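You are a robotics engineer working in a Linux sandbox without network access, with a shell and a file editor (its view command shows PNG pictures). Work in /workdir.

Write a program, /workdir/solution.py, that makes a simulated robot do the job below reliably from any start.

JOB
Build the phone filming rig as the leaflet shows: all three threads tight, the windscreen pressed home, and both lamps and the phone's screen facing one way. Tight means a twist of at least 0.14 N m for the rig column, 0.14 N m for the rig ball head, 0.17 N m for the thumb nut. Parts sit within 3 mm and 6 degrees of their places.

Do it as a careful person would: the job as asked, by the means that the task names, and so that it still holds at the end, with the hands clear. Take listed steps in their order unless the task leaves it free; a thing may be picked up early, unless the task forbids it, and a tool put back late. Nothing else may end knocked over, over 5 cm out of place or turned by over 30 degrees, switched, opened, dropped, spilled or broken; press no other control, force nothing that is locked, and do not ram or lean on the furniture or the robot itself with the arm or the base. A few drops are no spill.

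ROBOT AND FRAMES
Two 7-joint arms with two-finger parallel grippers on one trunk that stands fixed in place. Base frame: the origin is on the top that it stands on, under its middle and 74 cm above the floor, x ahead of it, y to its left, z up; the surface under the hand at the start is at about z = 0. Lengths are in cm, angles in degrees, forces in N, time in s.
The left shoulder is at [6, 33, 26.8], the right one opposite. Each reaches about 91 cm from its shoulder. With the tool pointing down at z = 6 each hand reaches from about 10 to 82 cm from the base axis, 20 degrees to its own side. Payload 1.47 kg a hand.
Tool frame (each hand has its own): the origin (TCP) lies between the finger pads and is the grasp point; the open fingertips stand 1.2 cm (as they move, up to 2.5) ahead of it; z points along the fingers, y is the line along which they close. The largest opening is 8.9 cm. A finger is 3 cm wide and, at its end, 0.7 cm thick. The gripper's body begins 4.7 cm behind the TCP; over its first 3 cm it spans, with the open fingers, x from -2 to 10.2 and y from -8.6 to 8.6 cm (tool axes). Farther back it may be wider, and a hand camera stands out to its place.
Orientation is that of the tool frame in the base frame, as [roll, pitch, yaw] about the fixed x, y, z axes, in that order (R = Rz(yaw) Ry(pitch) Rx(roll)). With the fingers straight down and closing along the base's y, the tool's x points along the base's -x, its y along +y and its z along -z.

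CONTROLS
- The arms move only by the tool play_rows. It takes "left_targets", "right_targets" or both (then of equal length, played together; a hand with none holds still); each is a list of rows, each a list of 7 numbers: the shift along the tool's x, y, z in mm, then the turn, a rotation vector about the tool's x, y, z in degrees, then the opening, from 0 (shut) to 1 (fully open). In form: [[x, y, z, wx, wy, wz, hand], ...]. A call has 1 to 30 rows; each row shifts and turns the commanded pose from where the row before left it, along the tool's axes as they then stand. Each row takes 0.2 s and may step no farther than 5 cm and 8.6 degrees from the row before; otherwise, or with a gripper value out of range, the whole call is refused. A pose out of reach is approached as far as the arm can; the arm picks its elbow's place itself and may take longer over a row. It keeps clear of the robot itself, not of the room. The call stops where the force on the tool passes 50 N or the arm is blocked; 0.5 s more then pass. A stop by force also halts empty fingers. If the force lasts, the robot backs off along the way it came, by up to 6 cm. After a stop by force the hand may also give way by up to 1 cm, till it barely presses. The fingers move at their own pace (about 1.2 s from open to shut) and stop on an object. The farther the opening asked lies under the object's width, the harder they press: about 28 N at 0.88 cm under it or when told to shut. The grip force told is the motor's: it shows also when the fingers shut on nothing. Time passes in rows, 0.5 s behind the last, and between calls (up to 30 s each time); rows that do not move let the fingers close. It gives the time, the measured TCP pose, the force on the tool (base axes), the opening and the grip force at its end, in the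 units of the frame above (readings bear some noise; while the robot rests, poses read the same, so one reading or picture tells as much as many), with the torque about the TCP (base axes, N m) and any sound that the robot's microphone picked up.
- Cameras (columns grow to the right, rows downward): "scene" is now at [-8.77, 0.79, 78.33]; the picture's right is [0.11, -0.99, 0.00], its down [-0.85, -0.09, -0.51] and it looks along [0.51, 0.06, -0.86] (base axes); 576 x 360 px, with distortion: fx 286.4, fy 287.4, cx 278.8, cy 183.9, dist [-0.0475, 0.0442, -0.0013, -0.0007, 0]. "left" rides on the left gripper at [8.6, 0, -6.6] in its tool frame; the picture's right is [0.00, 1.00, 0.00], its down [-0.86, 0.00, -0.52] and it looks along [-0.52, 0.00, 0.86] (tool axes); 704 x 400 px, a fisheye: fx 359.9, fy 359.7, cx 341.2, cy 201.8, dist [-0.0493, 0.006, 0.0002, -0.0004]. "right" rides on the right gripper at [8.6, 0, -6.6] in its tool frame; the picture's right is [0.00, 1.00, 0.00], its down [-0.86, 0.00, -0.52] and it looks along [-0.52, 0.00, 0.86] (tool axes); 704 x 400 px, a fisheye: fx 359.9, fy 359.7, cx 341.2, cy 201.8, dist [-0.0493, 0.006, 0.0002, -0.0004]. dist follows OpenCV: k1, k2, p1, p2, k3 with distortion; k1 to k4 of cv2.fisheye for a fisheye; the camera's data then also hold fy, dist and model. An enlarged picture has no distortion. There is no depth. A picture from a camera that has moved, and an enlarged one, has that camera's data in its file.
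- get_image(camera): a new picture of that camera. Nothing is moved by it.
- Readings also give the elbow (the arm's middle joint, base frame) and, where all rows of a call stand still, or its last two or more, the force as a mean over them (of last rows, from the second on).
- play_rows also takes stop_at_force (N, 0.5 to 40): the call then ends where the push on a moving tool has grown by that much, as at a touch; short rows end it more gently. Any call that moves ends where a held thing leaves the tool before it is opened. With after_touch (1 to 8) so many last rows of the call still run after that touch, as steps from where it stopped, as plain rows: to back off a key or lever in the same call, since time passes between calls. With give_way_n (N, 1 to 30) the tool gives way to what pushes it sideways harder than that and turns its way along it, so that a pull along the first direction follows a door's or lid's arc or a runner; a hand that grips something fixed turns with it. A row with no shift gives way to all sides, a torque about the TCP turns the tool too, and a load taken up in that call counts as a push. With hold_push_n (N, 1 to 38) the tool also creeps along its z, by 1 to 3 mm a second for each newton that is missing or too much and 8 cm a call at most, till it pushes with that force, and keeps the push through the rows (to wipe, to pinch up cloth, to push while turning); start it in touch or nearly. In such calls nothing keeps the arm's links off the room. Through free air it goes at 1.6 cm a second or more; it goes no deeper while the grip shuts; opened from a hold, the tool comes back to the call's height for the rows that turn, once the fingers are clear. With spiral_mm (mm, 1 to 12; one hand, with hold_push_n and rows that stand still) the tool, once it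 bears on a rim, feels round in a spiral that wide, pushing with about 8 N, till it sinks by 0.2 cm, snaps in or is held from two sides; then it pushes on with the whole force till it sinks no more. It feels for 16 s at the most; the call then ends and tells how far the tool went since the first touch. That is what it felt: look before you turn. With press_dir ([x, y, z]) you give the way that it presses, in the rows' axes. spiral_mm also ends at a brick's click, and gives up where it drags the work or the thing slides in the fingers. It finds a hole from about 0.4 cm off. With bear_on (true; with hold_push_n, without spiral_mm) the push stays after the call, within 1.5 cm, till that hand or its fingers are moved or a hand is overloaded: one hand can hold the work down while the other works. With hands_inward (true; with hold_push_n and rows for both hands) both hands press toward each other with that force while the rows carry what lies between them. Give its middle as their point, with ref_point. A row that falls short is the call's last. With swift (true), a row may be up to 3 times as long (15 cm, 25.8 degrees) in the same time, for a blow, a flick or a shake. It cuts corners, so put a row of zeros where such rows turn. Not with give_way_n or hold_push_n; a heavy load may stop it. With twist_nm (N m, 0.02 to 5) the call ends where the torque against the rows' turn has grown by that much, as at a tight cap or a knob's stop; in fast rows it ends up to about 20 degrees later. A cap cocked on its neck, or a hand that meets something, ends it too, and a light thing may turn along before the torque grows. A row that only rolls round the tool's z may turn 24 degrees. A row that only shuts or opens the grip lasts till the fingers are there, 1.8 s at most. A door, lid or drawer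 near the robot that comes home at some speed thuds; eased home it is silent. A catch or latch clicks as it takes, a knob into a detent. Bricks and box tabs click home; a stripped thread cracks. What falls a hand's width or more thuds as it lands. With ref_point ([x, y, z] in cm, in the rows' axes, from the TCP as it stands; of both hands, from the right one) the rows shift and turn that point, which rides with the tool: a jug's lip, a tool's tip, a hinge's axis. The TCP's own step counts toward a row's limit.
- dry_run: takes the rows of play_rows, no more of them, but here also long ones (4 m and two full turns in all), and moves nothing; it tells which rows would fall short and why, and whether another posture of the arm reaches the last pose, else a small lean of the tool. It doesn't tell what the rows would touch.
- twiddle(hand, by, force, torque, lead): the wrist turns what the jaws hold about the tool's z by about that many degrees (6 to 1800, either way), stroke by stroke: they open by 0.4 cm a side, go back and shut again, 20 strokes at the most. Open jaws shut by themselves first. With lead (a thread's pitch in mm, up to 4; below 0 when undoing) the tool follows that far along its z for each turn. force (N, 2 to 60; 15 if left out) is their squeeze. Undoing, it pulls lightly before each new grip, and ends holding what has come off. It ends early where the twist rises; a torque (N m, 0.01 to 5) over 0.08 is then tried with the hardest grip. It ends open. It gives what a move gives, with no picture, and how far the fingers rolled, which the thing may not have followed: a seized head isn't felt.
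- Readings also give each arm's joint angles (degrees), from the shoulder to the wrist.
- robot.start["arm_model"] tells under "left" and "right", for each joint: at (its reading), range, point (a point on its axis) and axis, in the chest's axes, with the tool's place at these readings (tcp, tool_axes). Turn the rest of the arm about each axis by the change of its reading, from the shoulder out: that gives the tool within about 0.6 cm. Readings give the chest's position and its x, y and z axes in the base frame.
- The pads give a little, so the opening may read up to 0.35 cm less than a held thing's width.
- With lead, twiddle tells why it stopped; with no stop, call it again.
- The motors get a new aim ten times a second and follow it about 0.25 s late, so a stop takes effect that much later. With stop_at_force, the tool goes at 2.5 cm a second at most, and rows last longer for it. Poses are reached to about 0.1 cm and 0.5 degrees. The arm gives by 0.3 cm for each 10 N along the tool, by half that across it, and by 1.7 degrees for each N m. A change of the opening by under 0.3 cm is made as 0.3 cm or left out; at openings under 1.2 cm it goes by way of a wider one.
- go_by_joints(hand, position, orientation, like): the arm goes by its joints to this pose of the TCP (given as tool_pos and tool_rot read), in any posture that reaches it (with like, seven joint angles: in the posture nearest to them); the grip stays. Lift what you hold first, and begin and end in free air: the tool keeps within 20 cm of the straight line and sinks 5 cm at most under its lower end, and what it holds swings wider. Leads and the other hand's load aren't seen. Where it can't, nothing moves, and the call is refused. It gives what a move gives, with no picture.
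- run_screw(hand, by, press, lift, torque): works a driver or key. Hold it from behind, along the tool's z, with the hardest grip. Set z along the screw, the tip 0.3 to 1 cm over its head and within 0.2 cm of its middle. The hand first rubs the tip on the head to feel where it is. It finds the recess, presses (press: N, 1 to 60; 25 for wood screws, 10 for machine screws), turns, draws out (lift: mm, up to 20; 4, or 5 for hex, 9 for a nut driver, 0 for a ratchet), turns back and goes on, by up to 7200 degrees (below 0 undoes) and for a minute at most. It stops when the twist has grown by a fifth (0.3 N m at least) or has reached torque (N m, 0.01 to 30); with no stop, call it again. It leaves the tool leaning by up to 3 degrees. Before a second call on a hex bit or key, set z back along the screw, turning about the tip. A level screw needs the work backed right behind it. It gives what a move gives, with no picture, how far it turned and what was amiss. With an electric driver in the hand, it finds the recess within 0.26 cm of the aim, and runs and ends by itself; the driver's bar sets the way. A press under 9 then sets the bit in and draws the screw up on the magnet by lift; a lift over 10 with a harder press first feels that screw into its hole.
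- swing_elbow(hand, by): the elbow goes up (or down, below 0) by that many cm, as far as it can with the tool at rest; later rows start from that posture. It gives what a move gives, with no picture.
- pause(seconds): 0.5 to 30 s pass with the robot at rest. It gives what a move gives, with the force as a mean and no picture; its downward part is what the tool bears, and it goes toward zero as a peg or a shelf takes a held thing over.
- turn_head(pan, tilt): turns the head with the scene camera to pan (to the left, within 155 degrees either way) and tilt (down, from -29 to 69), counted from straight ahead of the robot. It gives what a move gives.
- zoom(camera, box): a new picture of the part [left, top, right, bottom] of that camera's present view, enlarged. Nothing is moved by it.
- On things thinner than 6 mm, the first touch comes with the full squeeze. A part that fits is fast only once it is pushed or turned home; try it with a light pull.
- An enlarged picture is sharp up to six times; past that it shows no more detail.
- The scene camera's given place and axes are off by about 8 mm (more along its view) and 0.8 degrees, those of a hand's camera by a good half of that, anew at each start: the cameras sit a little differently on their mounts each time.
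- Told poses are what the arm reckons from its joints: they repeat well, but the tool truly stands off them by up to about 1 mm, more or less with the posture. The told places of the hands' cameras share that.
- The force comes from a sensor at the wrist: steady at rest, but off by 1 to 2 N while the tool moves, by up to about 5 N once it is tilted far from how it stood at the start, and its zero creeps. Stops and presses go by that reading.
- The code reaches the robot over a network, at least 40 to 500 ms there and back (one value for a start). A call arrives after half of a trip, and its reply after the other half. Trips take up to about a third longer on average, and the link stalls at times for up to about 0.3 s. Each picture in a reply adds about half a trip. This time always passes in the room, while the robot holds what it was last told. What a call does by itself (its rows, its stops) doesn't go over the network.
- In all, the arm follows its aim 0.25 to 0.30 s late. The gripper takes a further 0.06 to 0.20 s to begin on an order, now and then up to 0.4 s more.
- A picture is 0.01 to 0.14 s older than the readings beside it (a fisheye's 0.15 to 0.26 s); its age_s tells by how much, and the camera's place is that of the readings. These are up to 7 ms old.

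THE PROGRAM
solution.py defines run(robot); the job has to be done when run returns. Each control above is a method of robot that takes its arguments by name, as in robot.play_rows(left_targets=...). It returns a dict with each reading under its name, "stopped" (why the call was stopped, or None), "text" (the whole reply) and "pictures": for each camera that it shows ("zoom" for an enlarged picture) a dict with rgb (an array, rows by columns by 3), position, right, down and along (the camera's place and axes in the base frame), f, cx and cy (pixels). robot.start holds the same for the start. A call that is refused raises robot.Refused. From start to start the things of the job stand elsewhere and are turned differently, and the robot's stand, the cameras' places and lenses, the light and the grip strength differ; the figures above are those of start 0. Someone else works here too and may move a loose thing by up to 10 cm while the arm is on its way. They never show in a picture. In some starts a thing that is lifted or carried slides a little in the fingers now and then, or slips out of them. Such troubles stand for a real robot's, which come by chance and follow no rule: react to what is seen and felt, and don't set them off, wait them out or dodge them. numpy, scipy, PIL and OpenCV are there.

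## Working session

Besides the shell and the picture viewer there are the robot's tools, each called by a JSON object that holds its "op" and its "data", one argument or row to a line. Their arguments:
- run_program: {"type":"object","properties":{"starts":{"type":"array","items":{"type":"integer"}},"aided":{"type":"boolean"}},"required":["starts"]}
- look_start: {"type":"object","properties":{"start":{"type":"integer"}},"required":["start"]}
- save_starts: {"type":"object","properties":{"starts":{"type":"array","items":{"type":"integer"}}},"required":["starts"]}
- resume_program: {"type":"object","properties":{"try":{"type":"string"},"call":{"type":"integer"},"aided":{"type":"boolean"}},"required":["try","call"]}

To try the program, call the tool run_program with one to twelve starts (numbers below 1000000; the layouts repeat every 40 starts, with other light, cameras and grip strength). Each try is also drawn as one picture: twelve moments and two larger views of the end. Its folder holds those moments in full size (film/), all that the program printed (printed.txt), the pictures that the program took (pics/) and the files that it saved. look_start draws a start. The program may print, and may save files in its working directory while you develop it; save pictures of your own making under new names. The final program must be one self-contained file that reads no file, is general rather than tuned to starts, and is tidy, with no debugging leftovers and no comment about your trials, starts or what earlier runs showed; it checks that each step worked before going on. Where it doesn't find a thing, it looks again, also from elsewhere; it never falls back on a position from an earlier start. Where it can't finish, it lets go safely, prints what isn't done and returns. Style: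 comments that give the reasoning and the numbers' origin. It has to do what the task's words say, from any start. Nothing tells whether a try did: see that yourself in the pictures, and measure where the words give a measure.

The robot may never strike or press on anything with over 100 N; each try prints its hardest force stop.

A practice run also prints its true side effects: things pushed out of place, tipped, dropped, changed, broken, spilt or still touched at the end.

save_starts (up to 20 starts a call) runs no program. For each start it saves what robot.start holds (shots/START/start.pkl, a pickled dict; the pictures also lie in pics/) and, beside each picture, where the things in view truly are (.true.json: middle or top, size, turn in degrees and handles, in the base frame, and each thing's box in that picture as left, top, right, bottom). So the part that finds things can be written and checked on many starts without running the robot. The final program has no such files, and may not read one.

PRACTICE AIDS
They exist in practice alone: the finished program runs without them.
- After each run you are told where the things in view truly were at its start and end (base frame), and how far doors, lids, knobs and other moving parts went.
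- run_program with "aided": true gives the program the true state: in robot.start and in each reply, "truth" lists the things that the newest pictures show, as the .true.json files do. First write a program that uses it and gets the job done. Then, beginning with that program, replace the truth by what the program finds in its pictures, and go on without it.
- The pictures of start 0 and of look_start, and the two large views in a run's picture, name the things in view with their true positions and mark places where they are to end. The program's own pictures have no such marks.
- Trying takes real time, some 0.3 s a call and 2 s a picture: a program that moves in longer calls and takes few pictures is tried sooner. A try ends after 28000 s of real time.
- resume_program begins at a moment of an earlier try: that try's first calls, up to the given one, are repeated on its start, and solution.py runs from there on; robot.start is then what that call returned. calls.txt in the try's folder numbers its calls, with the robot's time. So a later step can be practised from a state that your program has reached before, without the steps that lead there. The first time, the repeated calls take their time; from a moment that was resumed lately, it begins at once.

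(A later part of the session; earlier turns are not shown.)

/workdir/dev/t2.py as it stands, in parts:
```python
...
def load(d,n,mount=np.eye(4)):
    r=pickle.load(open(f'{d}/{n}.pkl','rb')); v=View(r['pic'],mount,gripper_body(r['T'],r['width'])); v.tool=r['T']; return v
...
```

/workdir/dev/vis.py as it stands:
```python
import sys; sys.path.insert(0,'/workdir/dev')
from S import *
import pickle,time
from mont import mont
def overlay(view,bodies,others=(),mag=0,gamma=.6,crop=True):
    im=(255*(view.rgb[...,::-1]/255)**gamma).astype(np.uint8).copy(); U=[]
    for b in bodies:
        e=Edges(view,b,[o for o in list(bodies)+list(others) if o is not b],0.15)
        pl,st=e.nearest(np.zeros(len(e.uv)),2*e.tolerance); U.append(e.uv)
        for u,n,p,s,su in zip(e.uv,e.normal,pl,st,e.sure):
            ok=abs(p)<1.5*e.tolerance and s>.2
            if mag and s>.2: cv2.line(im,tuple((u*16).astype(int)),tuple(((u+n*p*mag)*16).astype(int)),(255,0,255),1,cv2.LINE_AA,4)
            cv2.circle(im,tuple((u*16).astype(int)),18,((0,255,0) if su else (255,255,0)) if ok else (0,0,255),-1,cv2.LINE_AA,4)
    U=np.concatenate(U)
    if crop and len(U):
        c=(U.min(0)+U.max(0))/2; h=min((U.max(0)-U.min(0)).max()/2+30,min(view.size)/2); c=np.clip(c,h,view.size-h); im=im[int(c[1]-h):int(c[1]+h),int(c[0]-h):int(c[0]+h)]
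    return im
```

```bash
cd /workdir && cat src/30_arm.py dev/exp_data.py dev/t2.py dev/build.sh
```

```text
# ---------------------------------------------------------------- the arms

FULL_WIDTH = 8.9
CAMERA = pose((8.6, 0, -6.6), turn("y", -31.15)[:3, :3] @ turn("z", 90)[:3, :3])  # in the tool's frame
# The post that carries the head, as balls (x, y, z, radius): foot, bracket and pole.
POST = np.array([[0, 0, 3, 6], [0, 0, 10, 7]] + [[-1, 0, z, 3.5] for z in range(18, 84, 6)], float)


class Trouble(Exception):
    """A step did not work out.  It may be tried again."""


def fingertip(width):
    """How far the fingertips stand ahead of the TCP: they swing on links 5.47 cm long."""
    return math.sqrt(5.47 ** 2 - (3.5 - (FULL_WIDTH - width) / 2) ** 2) - 3.0


def gripper_boxes(width):
    """The gripper as boxes (low and high corner) in the tool's frame.  The first four are the fingers."""
    tip, y = fingertip(width), width / 2
    finger = [[(-1.6, y, tip - 4), (1.6, y + 0.7, tip)], [(-1.6, y, tip - 4.2), (1.6, y + 1.35, tip - 0.9)],
              [(-1.4, y, tip - 6), (1.4, y + 2.2, tip - 3.8)], [(-0.7, y, -8.6), (0.7, 0.4 * width + 5.2, -3.2)]]
    sides = [b for lo, hi in finger for b in ([lo, hi], [(lo[0], -hi[1], lo[2]), (hi[0], -lo[1], hi[2])])]
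    body = [[(-2.7, -5.1, -9), (2.9, 5.1, -4.6)], [(-3.8, -5.3, -18), (3.8, 5.3, -9)],
            [(-5.7, -2, -12), (-3, 2, -8.2)], [(7.2, -1.4, -10), (11, 1.4, -6.4)], [(3, -0.6, -13), (8, 0.6, -8.5)]]
    return np.array(sides + body, float)


def gripper_body(T, width):
    """The fingers, a little enlarged, for what they hide in a picture."""
    grown = gripper_boxes(width)[:9] + [[-0.08] * 3, [0.08] * 3]
    return Body(Shape(*[("gripper", box(*b.T)) for b in grown]), T)


def box_distance(points, boxes):
    """Signed distances, points by boxes."""
    d = np.maximum(boxes[:, 0] - points[:, None], points[:, None] - boxes[:, 1])
    return np.linalg.norm(np.maximum(d, 0), axis=2) + np.minimum(d.max(2), 0)


def box_floor(T, boxes):
    """The height of each box's lowest corner."""
    return T[2, 3] + np.minimum(boxes[:, 0] * T[2, :3], boxes[:, 1] * T[2, :3]).sum(1)


class Arm:
    """One arm's kinematics, from the model that the robot tells.  Joint angles are in radians here."""

    def __init__(self, start, side):
        model, chest = start["arm_model"][side], pose(start["chest position"], np.array(start["chest axes"]).T)
        self.zero, (self.low, self.high) = np.radians(model["at"]), np.radians(model["range"]).T
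        self.points, self.axes = apply(chest, model["point"]), unit(model["axis"]) @ chest[:3, :3].T
        self.tool = chest @ pose(model["tcp"], Rotation.from_matrix(np.array(model["tool_axes"]).T).as_matrix())
        self.cross = np.array([np.cross(np.eye(3), a) for a in self.axes])
        self.shoulder = self.points[0]

    def forward(self, q):
        """For rows of joint angles: the tool's poses, and a point on and the direction of each axis."""
        R, t = np.tile(np.eye(3), (len(q), 1, 1)), np.zeros((len(q), 3))
        points, axes = np.empty((2, len(q), 7, 3))
        for j, K in enumerate(self.cross):
            points[:, j], axes[:, j] = R @ self.points[j] + t, R @ self.axes[j]
            d = (q[:, j] - self.zero[j])[:, None, None]
            R = R @ (np.eye(3) + np.sin(d) * K + (1 - np.cos(d)) * (K @ K))
            t = points[:, j] - R @ self.points[j]
        T = np.tile(np.eye(4), (len(q), 1, 1))
        T[:, :3, :3], T[:, :3, 3] = R, t
        return T @ self.tool, points, axes

    def descend(self, goals, q, steps=30):
        """Damped least squares from these postures, with the elbow drawn upward; also which arrived."""
        low, high = self.low + 0.08, self.high - 0.08
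        low[3] = 0.5  # not quite stretched
        for i in range(steps):
            T, points, axes = self.forward(q)
            error = np.hstack([(goals[:, :3, 3] - T[:, :3, 3]) / 30,
                               Rotation.from_matrix(goals[:, :3, :3] @ T[:, :3, :3].transpose(0, 2, 1)).as_rotvec()])
            J = np.concatenate([np.cross(axes, T[:, None, :3, 3] - points) / 30, axes], 2).transpose(0, 2, 1)
            pull = -q * [0, 0, 0.3, 0, 0.03, 0, 0] * (i < steps - 6)
            solved = np.linalg.solve(J @ J.transpose(0, 2, 1) + 1e-3 * np.eye(6), error[..., None] - J @ pull[..., None])
            d = (J.transpose(0, 2, 1) @ solved)[..., 0] + pull
            q = np.clip(q + d * np.minimum(1, 0.5 / abs(d).max(1, keepdims=True).clip(1e-9)), low, high)
        return q, np.linalg.norm(error, axis=1) < 2e-3

    def strain(self, q):
        """Grows as a posture nears a joint's limit, a stretched or folded arm, or a hanging elbow."""
        room = np.minimum(q - self.low, self.high - q)
        return ((np.maximum(0.6 - room, 0) ** 2).sum(-1) * 6 + 3 * np.maximum(0.9 - q[..., 3], 0) ** 2
                + abs(q[..., 2]) + 0.15 * abs(q[..., 4]) + 0.05 * abs(q[..., 6]))

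    def solve(self, goals, near=None):
        """The best posture for each pose, and its strain (inf where the pose is out of reach)."""
        goals = np.array(goals)
        wrists = [(0, 70)] if (goals[:, 2, 2] < -0.9).all() else [(0, 70), (80, 60), (-80, 60), (0, -10)]
        seeds = np.radians([[0, -10, 0, 100, a, b, c] for a, b in wrists for c in (-120, 0, 120)])
        q = np.tile(seeds, (len(goals), 1, 1))
        to_wrist = goals[:, :3, 3] - 22 * goals[:, :3, 2] - self.shoulder
        q[..., 0] = (np.arctan2(to_wrist[:, 1], to_wrist[:, 0]) * self.axes[0, 2])[:, None]
        q, arrived = self.descend(np.repeat(goals, len(seeds), 0), q.reshape(-1, 7))
        cost = np.where(arrived, self.strain(q), np.inf)
        if near is not None:
            cost = cost + 0.1 * abs(q - near).max(1)
        best = cost.reshape(len(goals), -1).argmin(1) + len(seeds) * np.arange(len(goals))
        return q[best], cost[best]

    def balls(self, q):
        """The arm as balls (x, y, z, radius): 4 for its foot, 4 upper arm, 5 forearm, 3 wrist."""
        T, points, axes = (a[0] for a in self.forward(q[None]))
        shoulder, elbow, wrist = points[1], points[3], points[5]
        flange = T[:3, 3] - 19 * T[:3, 2]
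        bend = wrist + axes[4] * ((elbow - wrist) @ axes[4])  # the forearm is cranked at the elbow
        return np.array([[*shoulder[:2], z, r] for z, r in ((0, 6.5), (8, 5.5), (16, 6), (26, 8))]
                        + [[*(shoulder + (elbow - shoulder) * s), 7.5] for s in (0.25, 0.5, 0.75, 1)]
                        + [[*(bend + (wrist - bend) * s), r] for s, r in ((0, 7), (0.25, 6), (0.5, 5.5), (0.75, 6), (1, 6.5))]
                        + [[*flange, 4.5], [*(flange - 6 * T[:3, 2]), 5], [*((flange + wrist) / 2), 5]])


def ball_gap(a, b):
    return (np.linalg.norm(a[:, None, :3] - b[:, :3], axis=2) - a[:, None, 3] - b[:, 3]).min()


class Room:
    """What a hand has to keep clear of: points on the things, and balls for the rest of the robot."""

    def __init__(self, bodies, balls):
        self.clouds = [(b.middle(), b.shape.radius, b.cloud()) for b in bodies]
        self.balls = balls

    def near(self, centre, radius):
        found = [c for m, r, c in self.clouds if np.linalg.norm(m - centre) < r + radius]
        points = np.concatenate(found) if found else np.empty((0, 3))
        return points[((points - centre) ** 2).sum(1) < radius ** 2]

    def box_gap(self, T, boxes, limit=5.0):
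        """Least distance from boxes in the frame T to the things and the robot, up to a limit."""
        lo, hi = boxes[:, 0].min(0), boxes[:, 1].max(0)
        back = inv(T)
        points = apply(back, self.near(apply(T, (lo + hi) / 2), np.linalg.norm(hi - lo) / 2 + limit))
        points = points[((points > lo - limit) & (points < hi + limit)).all(1)]
        gap = (box_distance(apply(back, self.balls[:, :3]), boxes).min(1) - self.balls[:, 3]).min()
        return min(limit, gap, box_distance(points, boxes).min() if len(points) else limit)

    def hand_gap(self, T, width):
        """The gripper's clearance.  Only the fingers may come close to the table."""
        boxes = gripper_boxes(width)
        return min(self.box_gap(T, boxes), box_floor(T, boxes[4:]).min())

    def load_gap(self, body):
        return self.box_gap(body.T, np.array([[c.min(0), c.max(0)] for c in body.shape.corners]))

    def arm_gap(self, arm, q, T, width):
        """The arm's clearance from the things, the table, the rest of the robot and itself."""
        balls = arm.balls(q)
        own = box_distance(apply(inv(T), balls[:8, :3]), gripper_boxes(width)).min(1) - balls[:8, 3]
        gap = min(ball_gap(balls[4:], self.balls), ball_gap(balls[11:], balls[:5]) + 1, own.min(),
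                  (balls[4:, 2] - balls[4:, 3]).min())
        for *centre, radius in balls[4:]:
            points = self.near(np.array(centre), radius + 5)
            if len(points):
                gap = min(gap, np.linalg.norm(points - centre, axis=1).min() - radius)
        return gap


class Hand:
    """One arm with its gripper and camera."""

    def __init__(self, job, side):
        self.job, self.side, self.arm = job, side, Arm(job.robot.start, side)
        self.opening = 1.0
        self.held = None  # the part in the fingers, and its pose in the tool's frame
        self.hold = None
        self.mount = np.eye(4)
        self.lens = job.robot.start["pictures"][side]

    def reading(self, name):
        return self.job.readings[f"{self.side}_{name}"]

    @property
    def T(self):
        return pose(self.reading("tool_pos"), Rotation.from_euler("xyz", self.reading("tool_rot"), degrees=True).as_matrix())

    @property
    def q(self):
        return np.radians(self.reading("joint angles"))

    @property
    def width(self):
        return self.reading("width")

    @property
    def force(self):
        return np.array(self.reading("ft_force"))

    def room(self, without=()):
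        other = self.job.other(self)
        hand = [[*apply(other.T, p), r] for p, r in (((0, 0, -2), 7), ((0, 0, -10), 9), ((9, 0, -8), 3))]
        bodies = [b for b in self.job.bodies() if b is not self.held and b not in without]
        return Room(bodies, np.concatenate([POST, other.arm.balls(other.q), hand]))

    # -- straight moves

    def play(self, rows, **options):
        """Plays rows, thirty to a call, and gives the last reply."""
        for i in range(0, len(rows), 30):
            chunk = [[float(v) for v in row] + [self.opening] for row in rows[i:i + 30]]
            reply = self.job.call("play_rows", **{self.side + "_targets": chunk}, **options)
            if reply["stopped"]:
                break
        return reply

    def rows_to(self, goal, step, start=None):
        """Rows of at most `step` cm along a straight line, with a gentle beginning and end."""
        start = self.T if start is None else start
        distance, angle = apart(start, goal)
        n = max(1, math.ceil(max(distance / step, angle / 7.0)))
        shares = np.ones(n) if n < 3 or step < 1 else np.concatenate([[0.35, 0.7], np.ones(n - 2), [0.65, 0.3]])
        whole = pose_twist(inv(start) @ goal)
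        poses = [twist_pose(whole * s) for s in np.concatenate([[0], np.cumsum(shares) / shares.sum()])]
        return [pose_twist(inv(a) @ b) * np.repeat([10, 180 / np.pi], 3) for a, b in zip(poses, poses[1:])]

    def slide(self, goal, step=2.5, **options):
        """Moves straight to a pose; whether it went all the way."""
        return not self.play(self.rows_to(goal, step), **options)["stopped"]

    def settle(self, goal, step=2.5):
        """Moves straight to a pose, and takes out what is left of the error."""
        for _ in range(3):
            if not self.slide(goal, step):
                raise Trouble("the arm was stopped on its way")
            distance, angle = apart(self.T, goal)
            if distance < 0.04 and angle < 0.2:
                break

    def set_width(self, width):
        self.opening = float(np.clip(width / FULL_WIDTH, 0, 1))
        self.play(np.zeros((1, 6)))

    def rest(self, seconds=0.5):
        """Waits, and gives the mean force."""
        self.job.call("pause", seconds=seconds)
        return self.force

    # -- long moves

    def gap_at(self, room, q, T=None):
        T = self.arm.forward(q[None])[0][0] if T is None else T
        width = max(self.width, self.opening * FULL_WIDTH)
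        gaps = [room.hand_gap(T, width), room.arm_gap(self.arm, q, T, width), T[2, 3] - 3]
        if self.held:
            load = Body(self.held.shape, T @ self.hold)
            gaps += [room.load_gap(load), apply(load.T, load.shape.all_corners)[:, 2].min()]
        return min(gaps)

    def leg_is_free(self, room, a, b):
        """Whether the straight way in joint space keeps 3 cm clear, or as clear as its ends allow."""
        n = int(abs((b - a) * [70, 70, 50, 60, 35, 35, 18]).sum() / 4) + 2  # about 4 cm a step
        ends = [self.gap_at(room, q) for q in (a, b)]
        for s in np.random.default_rng(0).permutation(np.arange(1, n) / n):
            wanted = min(3.0, ends[0] - 0.3 + s * n * 0.5, ends[1] - 0.3 + (1 - s) * n * 0.5)
            if self.gap_at(room, a + (b - a) * s) < wanted:
                return False
        return True

    def routes(self, start, goal):
        """Lists of postures from start to goal, the short ones first: direct, or by way of higher ones."""
        def raised(q):
            T = self.arm.forward(q[None])[0][0]
            heights = [z for z in (24, 31, 38, 46) if z > T[2, 3] + 3]
            tucked = [q[0], -0.7, 0, 1.7, 0, 0.85, q[6]]  # tool down, close in and about 50 cm up
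            if not heights:
                return [q, np.array(tucked)]
            above = np.array([shift(z=z - T[2, 3]) @ T for z in heights])
            return [q, *self.arm.descend(above, np.tile(q, (len(above), 1)))[0], np.array(tucked)]

        ups, downs = raised(start), raised(goal)
        found = [[ups[k] for k in sorted({0, i - (i == len(ups) - 1), i})]
                 + [downs[k] for k in sorted({0, j - (j == len(downs) - 1), j}, reverse=True)]
                 for i in range(len(ups)) for j in range(len(downs))]
        return sorted(found, key=lambda r: sum(0.8 + abs(b - a).max() for a, b in zip(r, r[1:])))

    def travel(self, goal, q=None):
        """Goes to a pose by the joints, around whatever is in the way."""
        if q is None:
            (q,), (strain,) = self.arm.solve([goal], self.q)
            if not np.isfinite(strain):
                raise Trouble("a pose is out of reach")
        room, known = self.room(), {}

        def free(a, b):
            key = a.tobytes() + b.tobytes()
            if key not in known:
                known[key] = self.leg_is_free(room, a, b)
            return known[key]

        for _ in range(4):
            here = self.q
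            route = next((r for r in self.routes(here, q) if all(free(a, b) for a, b in zip(r, r[1:]))), None)
            if route is None:
                break
            for a, b in zip(route, route[1:]):
                if not self._leg(a, b, goal if b is route[-1] else None):
                    known[a.tobytes() + b.tobytes()] = known[self.q.tobytes() + b.tobytes()] = False
                    break
            else:
                return
        raise Trouble("there is no free way for the arm")

    def _leg(self, a, b, goal):
        """One straight way in joint space, in pieces short enough that the robot takes no other."""
        n = int(abs((b - a) / [1.2, 1.2, 1.2, 1.4, 1.4, 1.4, 7]).max()) + 1
        for i in range(1, n + 1):
            q = a + (b - a) * i / n
            T = goal if i == n and goal is not None else self.arm.forward(q[None])[0][0]
            try:
                reply = self.job.call("go_by_joints", hand=self.side, position=T[:3, 3].tolist(),
                                      orientation=Rotation.from_matrix(T[:3, :3]).as_euler("xyz", degrees=True).tolist(),
                                      like=np.degrees(q).tolist())
            except self.job.robot.Refused:
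                return False
            if reply["stopped"]:
                raise Trouble("the arm was stopped on its way: " + reply["stopped"])
        return True

    def park(self):
        """Draws the arm in, high and turned to its own side, out of the other's way."""
        q = np.radians([-50, -40, 0, 110, 0, 70, 0])
        if abs(self.q - q)[:6].max() > 0.2:
            q[6] = np.clip(self.q[6], -1.5, 1.5)
            self.travel(self.arm.forward(q[None])[0][0], q)

    # -- pictures

    def look(self, points, margin=1.0):
        """An enlarged picture that takes in these points and `margin` cm around them."""
        c = apply(inv(self.T @ CAMERA @ self.mount), np.atleast_2d(points))
        angle = np.arctan2(np.hypot(c[:, 0], c[:, 1]), c[:, 2])
        bent = angle * (1 + self.lens["dist"][0] * angle ** 2)  # the fisheye's leading term
        uv = unit(c[:, :2]) * bent[:, None] * self.lens["f"] + [self.lens["cx"], self.lens["cy"]]
        pad = margin * self.lens["f"] / np.linalg.norm(c, axis=1).min()
        return self.zoom((uv.min(0) + uv.max(0)) / 2, (uv.max(0) - uv.min(0)).max() / 2 + pad)

    def zoom(self, centre, half):
        """The enlarged picture is always a square, also where the box has to be cut to fit the view."""
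        size = np.array(self.lens["rgb"].shape[1::-1], float)
        half = float(np.clip(half, size[0] / 12, 0.38 * size[0]))
        centre = np.clip(centre, [half, 20], size - [half, 20])
        reach = np.array([half, min(half, centre[1], size[1] - centre[1])])
        self.rest()  # the picture is up to a quarter of a second old
        picture = self.job.call("zoom", camera=self.side, box=np.concatenate([centre - reach, centre + reach]).tolist())
        if self.held:
            self.held.T = self.T @ self.hold
        return View(picture["pictures"]["zoom"], self.mount, gripper_body(self.T, self.width))

    def look_wide(self):
        return self.zoom([self.lens["cx"], self.lens["cy"]], 250)

    def camera_at(self, eye, target, yaw):
        """The tool's pose that puts the camera at `eye`, facing `target`, with the picture's top toward `yaw`."""
        along = unit(np.subtract(target, eye))
        right = unit(np.cross(along, turn("z", yaw)[:3, 0]))
        return pose(eye, np.column_stack([right, np.cross(along, right), along])) @ inv(CAMERA)

import pickle
class Job:
    def __init__(s,robot):
        s.robot=robot; s.readings=dict(robot.start); s.things=[]; s.hands={h:Hand(s,h) for h in('left','right')}
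    def other(s,h): return s.hands['left' if h.side=='right' else 'right']
    def bodies(s): return s.things
    def call(s,name,**kw):
        try: r=getattr(s.robot,name)(**kw)
        except s.robot.Refused as e: print('REFUSED',name,kw,e); raise
        if 'left_tool_pos' in r: s.readings=r
        if 'pictures' in r and 'zoom' in r['pictures']: s.pic=r['pictures']['zoom']
        return r
def keep(job,h,name):
    pickle.dump(dict(pic=job.pic,T=h.T,width=h.width,side=h.side,q=h.q),open(name+'.pkl','wb'))
def run(robot):
    job=Job(robot); T={}
    for t in robot.start['truth']: T[t['name']+('2' if t['name'] in T else '')]=t
    for n,t in T.items():
        sx,sy,sz=t['size']
        if t['tilt']>45: sx=sy=sz; sz=4
        job.things.append(Body(Shape(('black',box(sx/2,sy/2,sz/2))),pose(t['centre'])@turn('z',t['yaw'])))
    L,R=job.hands['left'],job.hands['right']
    L.park();R.park()
    c=np.array([*T['weighted rig base']['centre'][:2],0])
    for h,sg in((L,1),(R,-1)):
        for k,(x,y) in enumerate(((40,8),(40,42),(22,10))):
            e=np.array([x,sg*y,48.]); out=heading(e-h.arm.shoulder)
            try: h.travel(h.camera_at(e,e*[1,1,0],out)); h.look_wide(); keep(job,h,f'survey_{h.side}{k}')
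            except Trouble as ex: print('trouble',h.side,k,ex)
        out=heading(c-h.arm.shoulder)
        for k,(dx,dy,z,a) in enumerate(((0,0,24,-120),(0,0,24,0),(0,0,24,120),(0,0,13,120),(0,0,13,0),(0,0,13,-120),(-6,6,17,0),(0,-6,17,0))):
            g=pose(c+[0,0,z])@turn('z',out)@shift(dx,dy)@turn('z',a)@DOWN
            try: h.travel(g)
            except Trouble as ex: print('trouble',h.side,k,ex); continue
            h.look(apply(pose(c),SHAPES['base'].all_corners),1); keep(job,h,f'cal_{h.side}{k}')
        for w in (8.9,2.4):
            h.set_width(w); h.look(apply(h.T,gripper_boxes(w)[:2].reshape(-1,3)),.7); keep(job,h,f'fing_{h.side}{w}')
        h.set_width(8.9)
        if h is L:
            for d in ((0,0,8),(0,0,-8),(3,0,0),(-3,0,0),(0,.1,0),(0,.1,0),(0,0,.05),(0,0,.05)):
                g=shift(*d)@h.T; h.slide(g); a=pose_twist(inv(g)@h.T); h.rest(); b=pose_twist(inv(g)@h.T); print(d,(a*[1,1,1,57,57,57]).round(2),(b*[1,1,1,57,57,57]).round(2),h.force)
        h.park()
    print('t',job.readings['t'])
from vis import *
from scipy.optimize import least_squares
def load(d,n,mount=np.eye(4)):
    r=pickle.load(open(f'{d}/{n}.pkl','rb')); v=View(r['pic'],mount,gripper_body(r['T'],r['width'])); v.tool=r['T']; return v
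if __name__=='__main__':
  for d,c in(('runs/010_start0',(37.5,5.5)),('runs/010_start42',(32.5,-4.5)),('runs/010_start47',(37.5,25.5))):
    for side in('left','right'):
        print(d,side)
        vs=[load(d,f'cal_{side}{k}') for k in range(8)]
        if d.endswith('t0') and side=='left':
            for v in vs[:4]: print('  cam in tool',(pose_twist(inv(CAMERA)@inv(v.tool)@v.told)*[1,1,1,57.3,57.3,57.3]).round(3),round(v.f))
        obs=[]
        for v in vs:
            b=Body(SHAPES['base'],shift(*c)); f=Fit([v],b,[],b.T,[.5,.5,.5,1,1,1e-3]); L=inv(v.told)@f.T
            obs.append((v.told,apply(L,[0,0,1.0]),L[:3,2],f.quality))
        def res(x):
            M=twist_pose(x[:6]); r=[]
            for told,p,n,q in obs:
                r+=list((apply(told@M,p)-[x[6],x[7],1.0])/.03)+list(((told@M)[:3,:3]@n)[:2]/np.radians(.3))
            return np.concatenate([r,x[:3]/.4,x[3:6]/np.radians(.45)])
        s=least_squares(res,[0,0,0,0,0,0,*c]); print('  mount',(s.x[:6]*[1,1,1,57.3,57.3,57.3]).round(2),'base',s.x[6:].round(2),'q',np.round([o[3] for o in obs],2))
        r=s.fun[:40].reshape(8,5)*[.03,.03,.03,.3,.3]; print(r.T.round(2))
#!/bin/bash
# usage: build.sh [extra files appended]
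cd /workdir; cat src/*.py "$@" > solution.py; cat src/*.py > dev/S.py
```

```bash
cd /workdir && cat dev/vis.py dev/mont.py dev/t1.py dev/t3.py; ls runs/007_start0 runs/009_start0 runs/010_start0; ls start0/pics pics
```

```text
import sys; sys.path.insert(0,'/workdir/dev')
from S import *
import pickle,time
from mont import mont
def overlay(view,bodies,others=(),mag=0,gamma=.6,crop=True):
    im=(255*(view.rgb[...,::-1]/255)**gamma).astype(np.uint8).copy(); U=[]
    for b in bodies:
        e=Edges(view,b,[o for o in list(bodies)+list(others) if o is not b],0.15)
        pl,st=e.nearest(np.zeros(len(e.uv)),2*e.tolerance); U.append(e.uv)
        for u,n,p,s,su in zip(e.uv,e.normal,pl,st,e.sure):
            ok=abs(p)<1.5*e.tolerance and s>.2
            if mag and s>.2: cv2.line(im,tuple((u*16).astype(int)),tuple(((u+n*p*mag)*16).astype(int)),(255,0,255),1,cv2.LINE_AA,4)
            cv2.circle(im,tuple((u*16).astype(int)),18,((0,255,0) if su else (255,255,0)) if ok else (0,0,255),-1,cv2.LINE_AA,4)
    U=np.concatenate(U)
    if crop and len(U):
        c=(U.min(0)+U.max(0))/2; h=min((U.max(0)-U.min(0)).max()/2+30,min(view.size)/2); c=np.clip(c,h,view.size-h); im=im[int(c[1]-h):int(c[1]+h),int(c[0]-h):int(c[0]+h)]
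    return im
import cv2,numpy as np,sys
def mont(files,cols,size=520,out='/workdir/dev/v.png',gamma=1.0,rot=False):
    ims=[]
    for f in files:
        a=cv2.imread(f) if isinstance(f,str) else f
        if rot: a=a[::-1,::-1]
        a=(255*(a/255.)**gamma).astype(np.uint8)
        s=size/a.shape[1]; a=cv2.resize(a,None,fx=s,fy=s,interpolation=cv2.INTER_AREA)
        a=a[:,:size]
        if a.shape[1]<size: a=np.pad(a,((0,0),(0,size-a.shape[1]),(0,0)))
        ims.append(a)
    H=max(a.shape[0] for a in ims); ims=[np.pad(a,((0,H-a.shape[0]),(0,0),(0,0))) for a in ims]
    while len(ims)%cols: ims.append(ims[0]*0)
    cv2.imwrite(out,np.vstack([np.hstack(ims[i:i+cols]) for i in range(0,len(ims),cols)]))
if __name__=='__main__':
    mont(sys.argv[4:],int(sys.argv[1]),int(sys.argv[2]),gamma=float(sys.argv[3]))
from vis import *
d='runs/007_start0/'
def V(n): return View(pickle.load(open(d+n+'.pkl','rb')),np.eye(4))
def lying(c,u,mid,tilt=90): return pose(c)@turn('z',u)@turn('y',tilt)@shift(z=-mid)
init={'base':('weighted_rig_base',shift(37.5,5.5)),'column':('rig_column',lying([50,14,1.2],117,3.35)),'ball head':('rig_ball_head',lying([46.9,35.2,1.9],67,3.95,87)),
'bar':('cross_bar',shift(36.6,45.3)@turn('z',174)),'nut':('thumb_nut',shift(34,28.3)),'lamp':('video_lamp_',shift(40.9,-16.6)@turn('z',-48)),'cradle':('phone_cradle_',shift(31.1,-31.3)@turn('z',33)),
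'microphone':('rig_microphone_',shift(23.9,-14.5)@turn('z',164)),'windscreen':('foam_windscreen_',lying([26,2.8,1.7],155,2.35))}
ims=[]
for k,(n,T) in init.items():
    for i in (0,2):
        v=V(n+str(i)); b=Body(SHAPES[k],T); t=time.time()
        f=Fit([v],b,[],pose(b.middle()),[.4,.4,.4,2,2,3]); b.T=f.T
        print(k,i,round(f.quality,2),f.count,f.moved[:3].round(2),np.degrees(f.moved[3:]).round(1),round(time.time()-t,2))
        ims.append(overlay(v,[b]))
mont(ims,6,320)
from t2 import *
import glob
for d,c in(('runs/010_start0',(37.5,5.5)),('runs/010_start42',(32.5,-4.5)),('runs/010_start47',(37.5,25.5))):
    for side,sy in(('left',33),('right',-33)):
        vs=[load(d,f[len(d)+1:-4]) for f in glob.glob(f'{d}/*_{side}*.pkl')]
        A=np.array([pose_twist(inv(v.tool)@v.told@inv(CAMERA)) for v in vs])*[1,1,1,57.3,57.3,57.3]
        c3=np.array([*c,0]); out=heading(c3-[6,sy,0]); B=[]
        for k,(dx,dy,z,a) in enumerate(((0,0,24,-120),(0,0,24,0),(0,0,24,120),(0,0,13,120),(0,0,13,0),(0,0,13,-120),(-6,6,17,0),(0,-6,17,0))):
            g=pose(c3+[0,0,z])@turn('z',out)@shift(dx,dy)@turn('z',a)@DOWN
            B.append(pose_twist(inv(g)@load(d,f'cal_{side}{k}').told@inv(CAMERA)))
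        B=np.array(B)*[1,1,1,57.3,57.3,57.3]
        print(d,side,'vs reading',A.mean(0).round(2),A.std(0).round(2),'\n      vs goal',B.mean(0).round(2),B.std(0).round(2))
runs/007_start0:
calls.txt
cross_bar0.pkl
cross_bar0.png
cross_bar1.pkl
cross_bar1.png
cross_bar2.pkl
cross_bar2.png
film
film.png
foam_windscreen_0.pkl
foam_windscreen_0.png
foam_windscreen_1.pkl
foam_windscreen_1.png
foam_windscreen_2.pkl
foam_windscreen_2.png
orange_lamp_filter_0.pkl
orange_lamp_filter_0.png
orange_lamp_filter_1.pkl
orange_lamp_filter_1.png
orange_lamp_filter_2.pkl
orange_lamp_filter_2.png
phone_cradle_0.pkl
phone_cradle_0.png
phone_cradle_1.pkl
phone_cradle_1.png
phone_cradle_2.pkl
phone_cradle_2.png
pics
printed.txt
rig_ball_head0.pkl
rig_ball_head0.png
rig_ball_head1.pkl
rig_ball_head1.png
rig_ball_head2.pkl
rig_ball_head2.png
rig_column0.pkl
rig_column0.png
rig_column1.pkl
rig_column1.png
rig_column2.pkl
rig_column2.png
rig_microphone_0.pkl
rig_microphone_0.png
rig_microphone_1.pkl
rig_microphone_1.png
rig_microphone_2.pkl
rig_microphone_2.png
solution.py
thumb_nut0.pkl
thumb_nut0.png
thumb_nut1.pkl
thumb_nut1.png
thumb_nut2.pkl
thumb_nut2.png
video_lamp2_0.pkl
video_lamp2_0.png
video_lamp2_1.pkl
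video_lamp2_1.png
video_lamp2_2.pkl
video_lamp2_2.png
video_lamp_0.pkl
video_lamp_0.png
video_lamp_1.pkl
video_lamp_1.png
video_lamp_2.pkl
video_lamp_2.png
weighted_rig_base0.pkl
weighted_rig_base0.png
weighted_rig_base1.pkl
weighted_rig_base1.png
weighted_rig_base2.pkl
weighted_rig_base2.png

runs/009_start0:
bar1.pkl
bar1.png
bar1_T.pkl
bar1own.pkl
bar1own.png
bar2.pkl
bar2.png
bar2_T.pkl
calls.txt
cradle0.pkl
cradle0.png
cradle0_T.pkl
cradle1.pkl
cradle1.png
cradle1_T.pkl
cradle1own.pkl
cradle1own.png
cradle2.pkl
cradle2.png
cradle2_T.pkl
film
film.png
filter0.pkl
filter0.png
filter0_T.pkl
filter1.pkl
filter1.png
filter1_T.pkl
filter1own.pkl
filter1own.png
filter2.pkl
filter2.png
filter2_T.pkl
lamp0.pkl
lamp0.png
lamp0_T.pkl
lamp1.pkl
lamp1.png
lamp1_T.pkl
lamp1own.pkl
lamp1own.png
lamp2.pkl
lamp2.png
lamp2_T.pkl
microphone0.pkl
microphone0.png
microphone0_T.pkl
microphone1.pkl
microphone1.png
microphone1_T.pkl
microphone1own.pkl
microphone1own.png
microphone2.pkl
microphone2.png
microphone2_T.pkl
nut0.pkl
nut0.png
nut0_T.pkl
nut1.pkl
nut1.png
nut1_T.pkl
nut1own.pkl
nut1own.png
nut2.pkl
nut2.png
nut2_T.pkl
phone0.pkl
phone0.png
phone0_T.pkl
phone1.pkl
phone1.png
phone1_T.pkl
phone1own.pkl
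phone1own.png
phone2.pkl
phone2.png
phone2_T.pkl
pics
printed.txt
solution.py

runs/010_start0:
cal_left0.pkl
cal_left1.pkl
cal_left2.pkl
cal_left3.pkl
cal_left4.pkl
cal_left5.pkl
cal_left6.pkl
cal_left7.pkl
cal_right0.pkl
cal_right1.pkl
cal_right2.pkl
cal_right3.pkl
cal_right4.pkl
cal_right5.pkl
cal_right6.pkl
cal_right7.pkl
calls.txt
film
film.png
fing_left2.4.pkl
fing_left8.9.pkl
fing_right2.4.pkl
fing_right8.9.pkl
pics
printed.txt
solution.py
survey_left0.pkl
survey_left1.pkl
survey_left2.pkl
survey_right0.pkl
survey_right1.pkl
survey_right2.pkl
pics:

start0/pics:
000_left.json
000_left.png
000_right.json
000_right.png
000_scene.json
000_scene.png
```

View /workdir/start0/pics/000_scene.png

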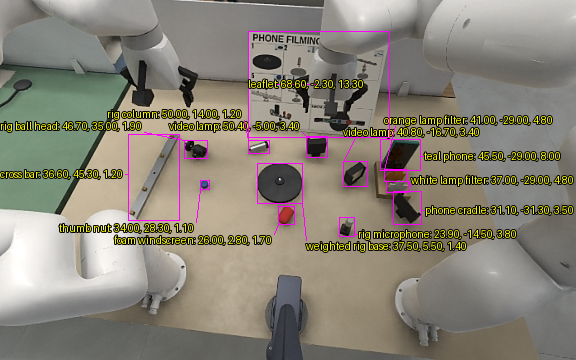

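```bash
cd /workdir && d=runs/007_start0; python3 dev/mont.py 4 480 0.6 $d/rig_ball_head0.png $d/rig_ball_head1.png $d/rig_ball_head2.png $d/weighted_rig_base2.png $d/rig_column0.png $d/rig_column1.png $d/rig_column2.png $d/weighted_rig_base1.png $d/foam_windscreen_0.png $d/foam_windscreen_1.png $d/foam_windscreen_2.png $d/thumb_nut2.png
```

```text
(no output)
```

View /workdir/dev/v.png

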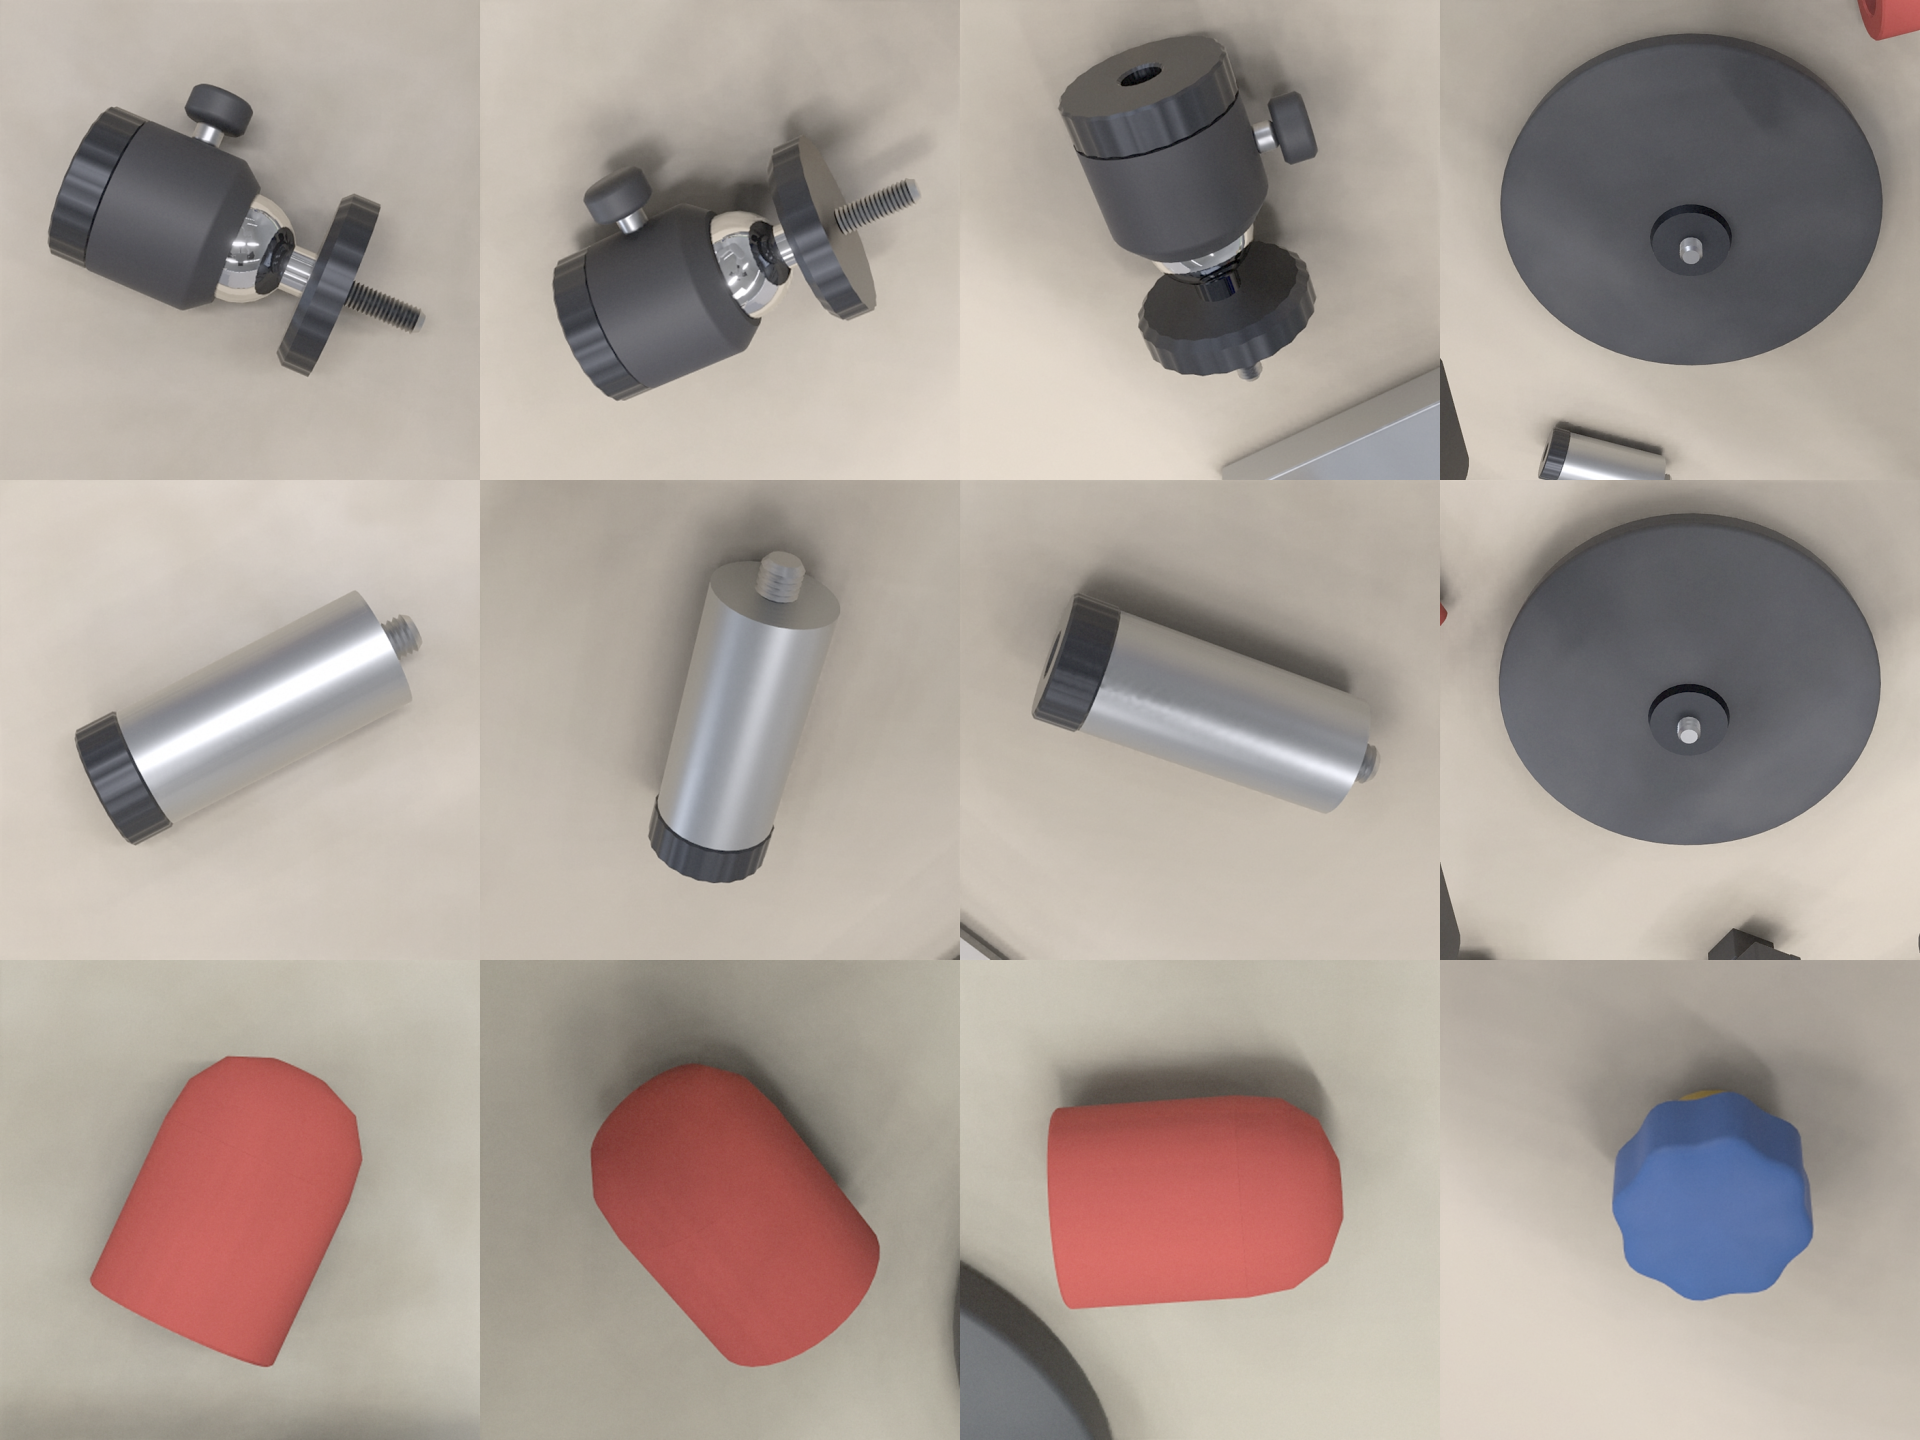

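```bash
cd /workdir && d=runs/009_start0; python3 dev/mont.py 5 400 0.55 $d/lamp0.png $d/lamp1.png $d/lamp2.png $d/cradle0.png $d/cradle1.png $d/cradle2.png $d/microphone1.png $d/nut1.png $d/filter1.png $d/filter2.png $d/phone0.png $d/phone1.png $d/phone2.png $d/bar1.png $d/bar2.png; python3 - <<'E'
import pickle,numpy as np,collections
A=pickle.load(open('/workdir/dev/allT.pkl','rb'))
S=collections.defaultdict(set)
for s,l in A.items():
    for t in l: S[t['name']].add(tuple(t['size']))
for k,v in S.items(): print(k,v)
print(A[0])
E
```

```text
cross bar {(32.4, 2.8, 2.4)}
video lamp {(5.8, 2.9, 6.7)}
white lamp filter {(5.1, 0.3, 6.4)}
orange lamp filter {(5.1, 0.3, 6.4)}
phone cradle {(8.1, 2.6, 7.0)}
teal phone {(7.2, 0.9, 14.8)}
rig microphone {(2.6, 2.6, 7.6)}
rig column {(2.5, 2.4, 6.7)}
rig ball head {(4.9, 4.0, 7.9)}
thumb nut {(2.4, 2.4, 2.1)}
foam windscreen {(3.4, 3.4, 4.7)}
leaflet {(42.0, 19.3, 26.5)}
weighted rig base {(14.0, 14.0, 2.7)}
[{'name': 'cross bar', 'centre': [36.6, 45.3, 1.2], 'size': [32.4, 2.8, 2.4], 'yaw': 174.0, 'tilt': 0, 'foot_top_z': [0.0, 2.4], 'box': [128, 134, 179, 220]}, {'name': 'video lamp', 'centre': [40.8, -16.7, 3.4], 'size': [5.8, 2.9, 6.7], 'yaw': -48.0, 'tilt': 0, 'foot_top_z': [0.0, 6.7], 'box': [343, 161, 367, 186]}, {'name': 'white lamp filter', 'centre': [37.0, -29.0, 4.8], 'size': [5.1, 0.3, 6.4], 'yaw': -90.0, 'tilt': 0, 'foot_top_z': [1.6, 8.0], 'box': [386, 181, 408, 192]}, {'name': 'video lamp', 'centre': [50.4, -5.0, 3.4], 'size': [5.8, 2.9, 6.7], 'yaw': 101.0, 'tilt': 0, 'foot_top_z': [0.0, 6.7], 'box': [306, 136, 327, 157]}, {'name': 'orange lamp filter', 'centre': [41.0, -29.0, 4.8], 'size': [5.1, 0.3, 6.4], 'yaw': -90.0, 'tilt': 0, 'foot_top_z': [1.6, 8.0], 'box': [384, 169, 406, 181]}, {'name': 'phone cradle',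 'centre': [31.1, -31.3, 3.5], 'size': [8.1, 2.6, 7.0], 'yaw': 33.0, 'tilt': 0, 'foot_top_z': [0.0, 7.0], 'box': [393, 191, 421, 224]}, {'name': 'teal phone', 'centre': [45.5, -29.0, 8.0], 'size': [7.2, 0.9, 14.8], 'yaw': -90.0, 'tilt': 0, 'foot_top_z': [0.6, 15.4], 'box': [380, 139, 420, 170]}, {'name': 'rig microphone', 'centre': [23.9, -14.5, 3.8], 'size': [2.6, 2.6, 7.6], 'yaw': 164.0, 'tilt': 0, 'foot_top_z': [0.0, 7.6], 'box': [339, 217, 354, 236]}, {'name': 'rig column', 'centre': [50.0, 14.0, 1.2], 'size': [2.5, 2.4, 6.7], 'yaw': -153.0, 'tilt': 90, 'foot_top_z': [0.0, 2.4], 'box': [248, 140, 269, 153]}, {'name': 'rig ball head', 'centre': [46.7, 35.0, 1.9], 'size': [4.9, 4.0, 7.9], 'yaw': 157.0, 'tilt': 87, 'foot_top_z': [-0.5, 4.3], 'box': [184, 140, 207, 158]}, {'name': 'thumb nut', 'centre': [34.0, 28.3, 1.1], 'size': [2.4, 2.4, 2.1], 'yaw': -29.0, 'tilt': 0, 'foot_top_z': [0.0, 2.1], 'box': [200, 180, 209, 189]}, {'name': 'foam windscreen', 'centre': [26.0, 2.8, 1.7], 'size': [3.4, 3.4, 4.7], 'yaw': 155.0, 'tilt': 90, 'foot_top_z': [0.0, 3.4], 'box': [278, 206, 294, 224]}, {'name': 'leaflet', 'centre': [68.6, -2.3, 13.3], 'size': [42.0, 19.3, 26.5], 'yaw': -90.0, 'tilt': 0, 'foot_top_z': [0.0, 26.5], 'box': [248, 31, 389, 137]}, {'name': 'weighted rig base', 'centre': [37.5, 5.5, 1.4], 'size': [14.0, 14.0, 2.7], 'yaw': -90.0, 'tilt': 0, 'foot_top_z': [0.0, 2.7], 'box': [257, 163, 302, 203]}]
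```

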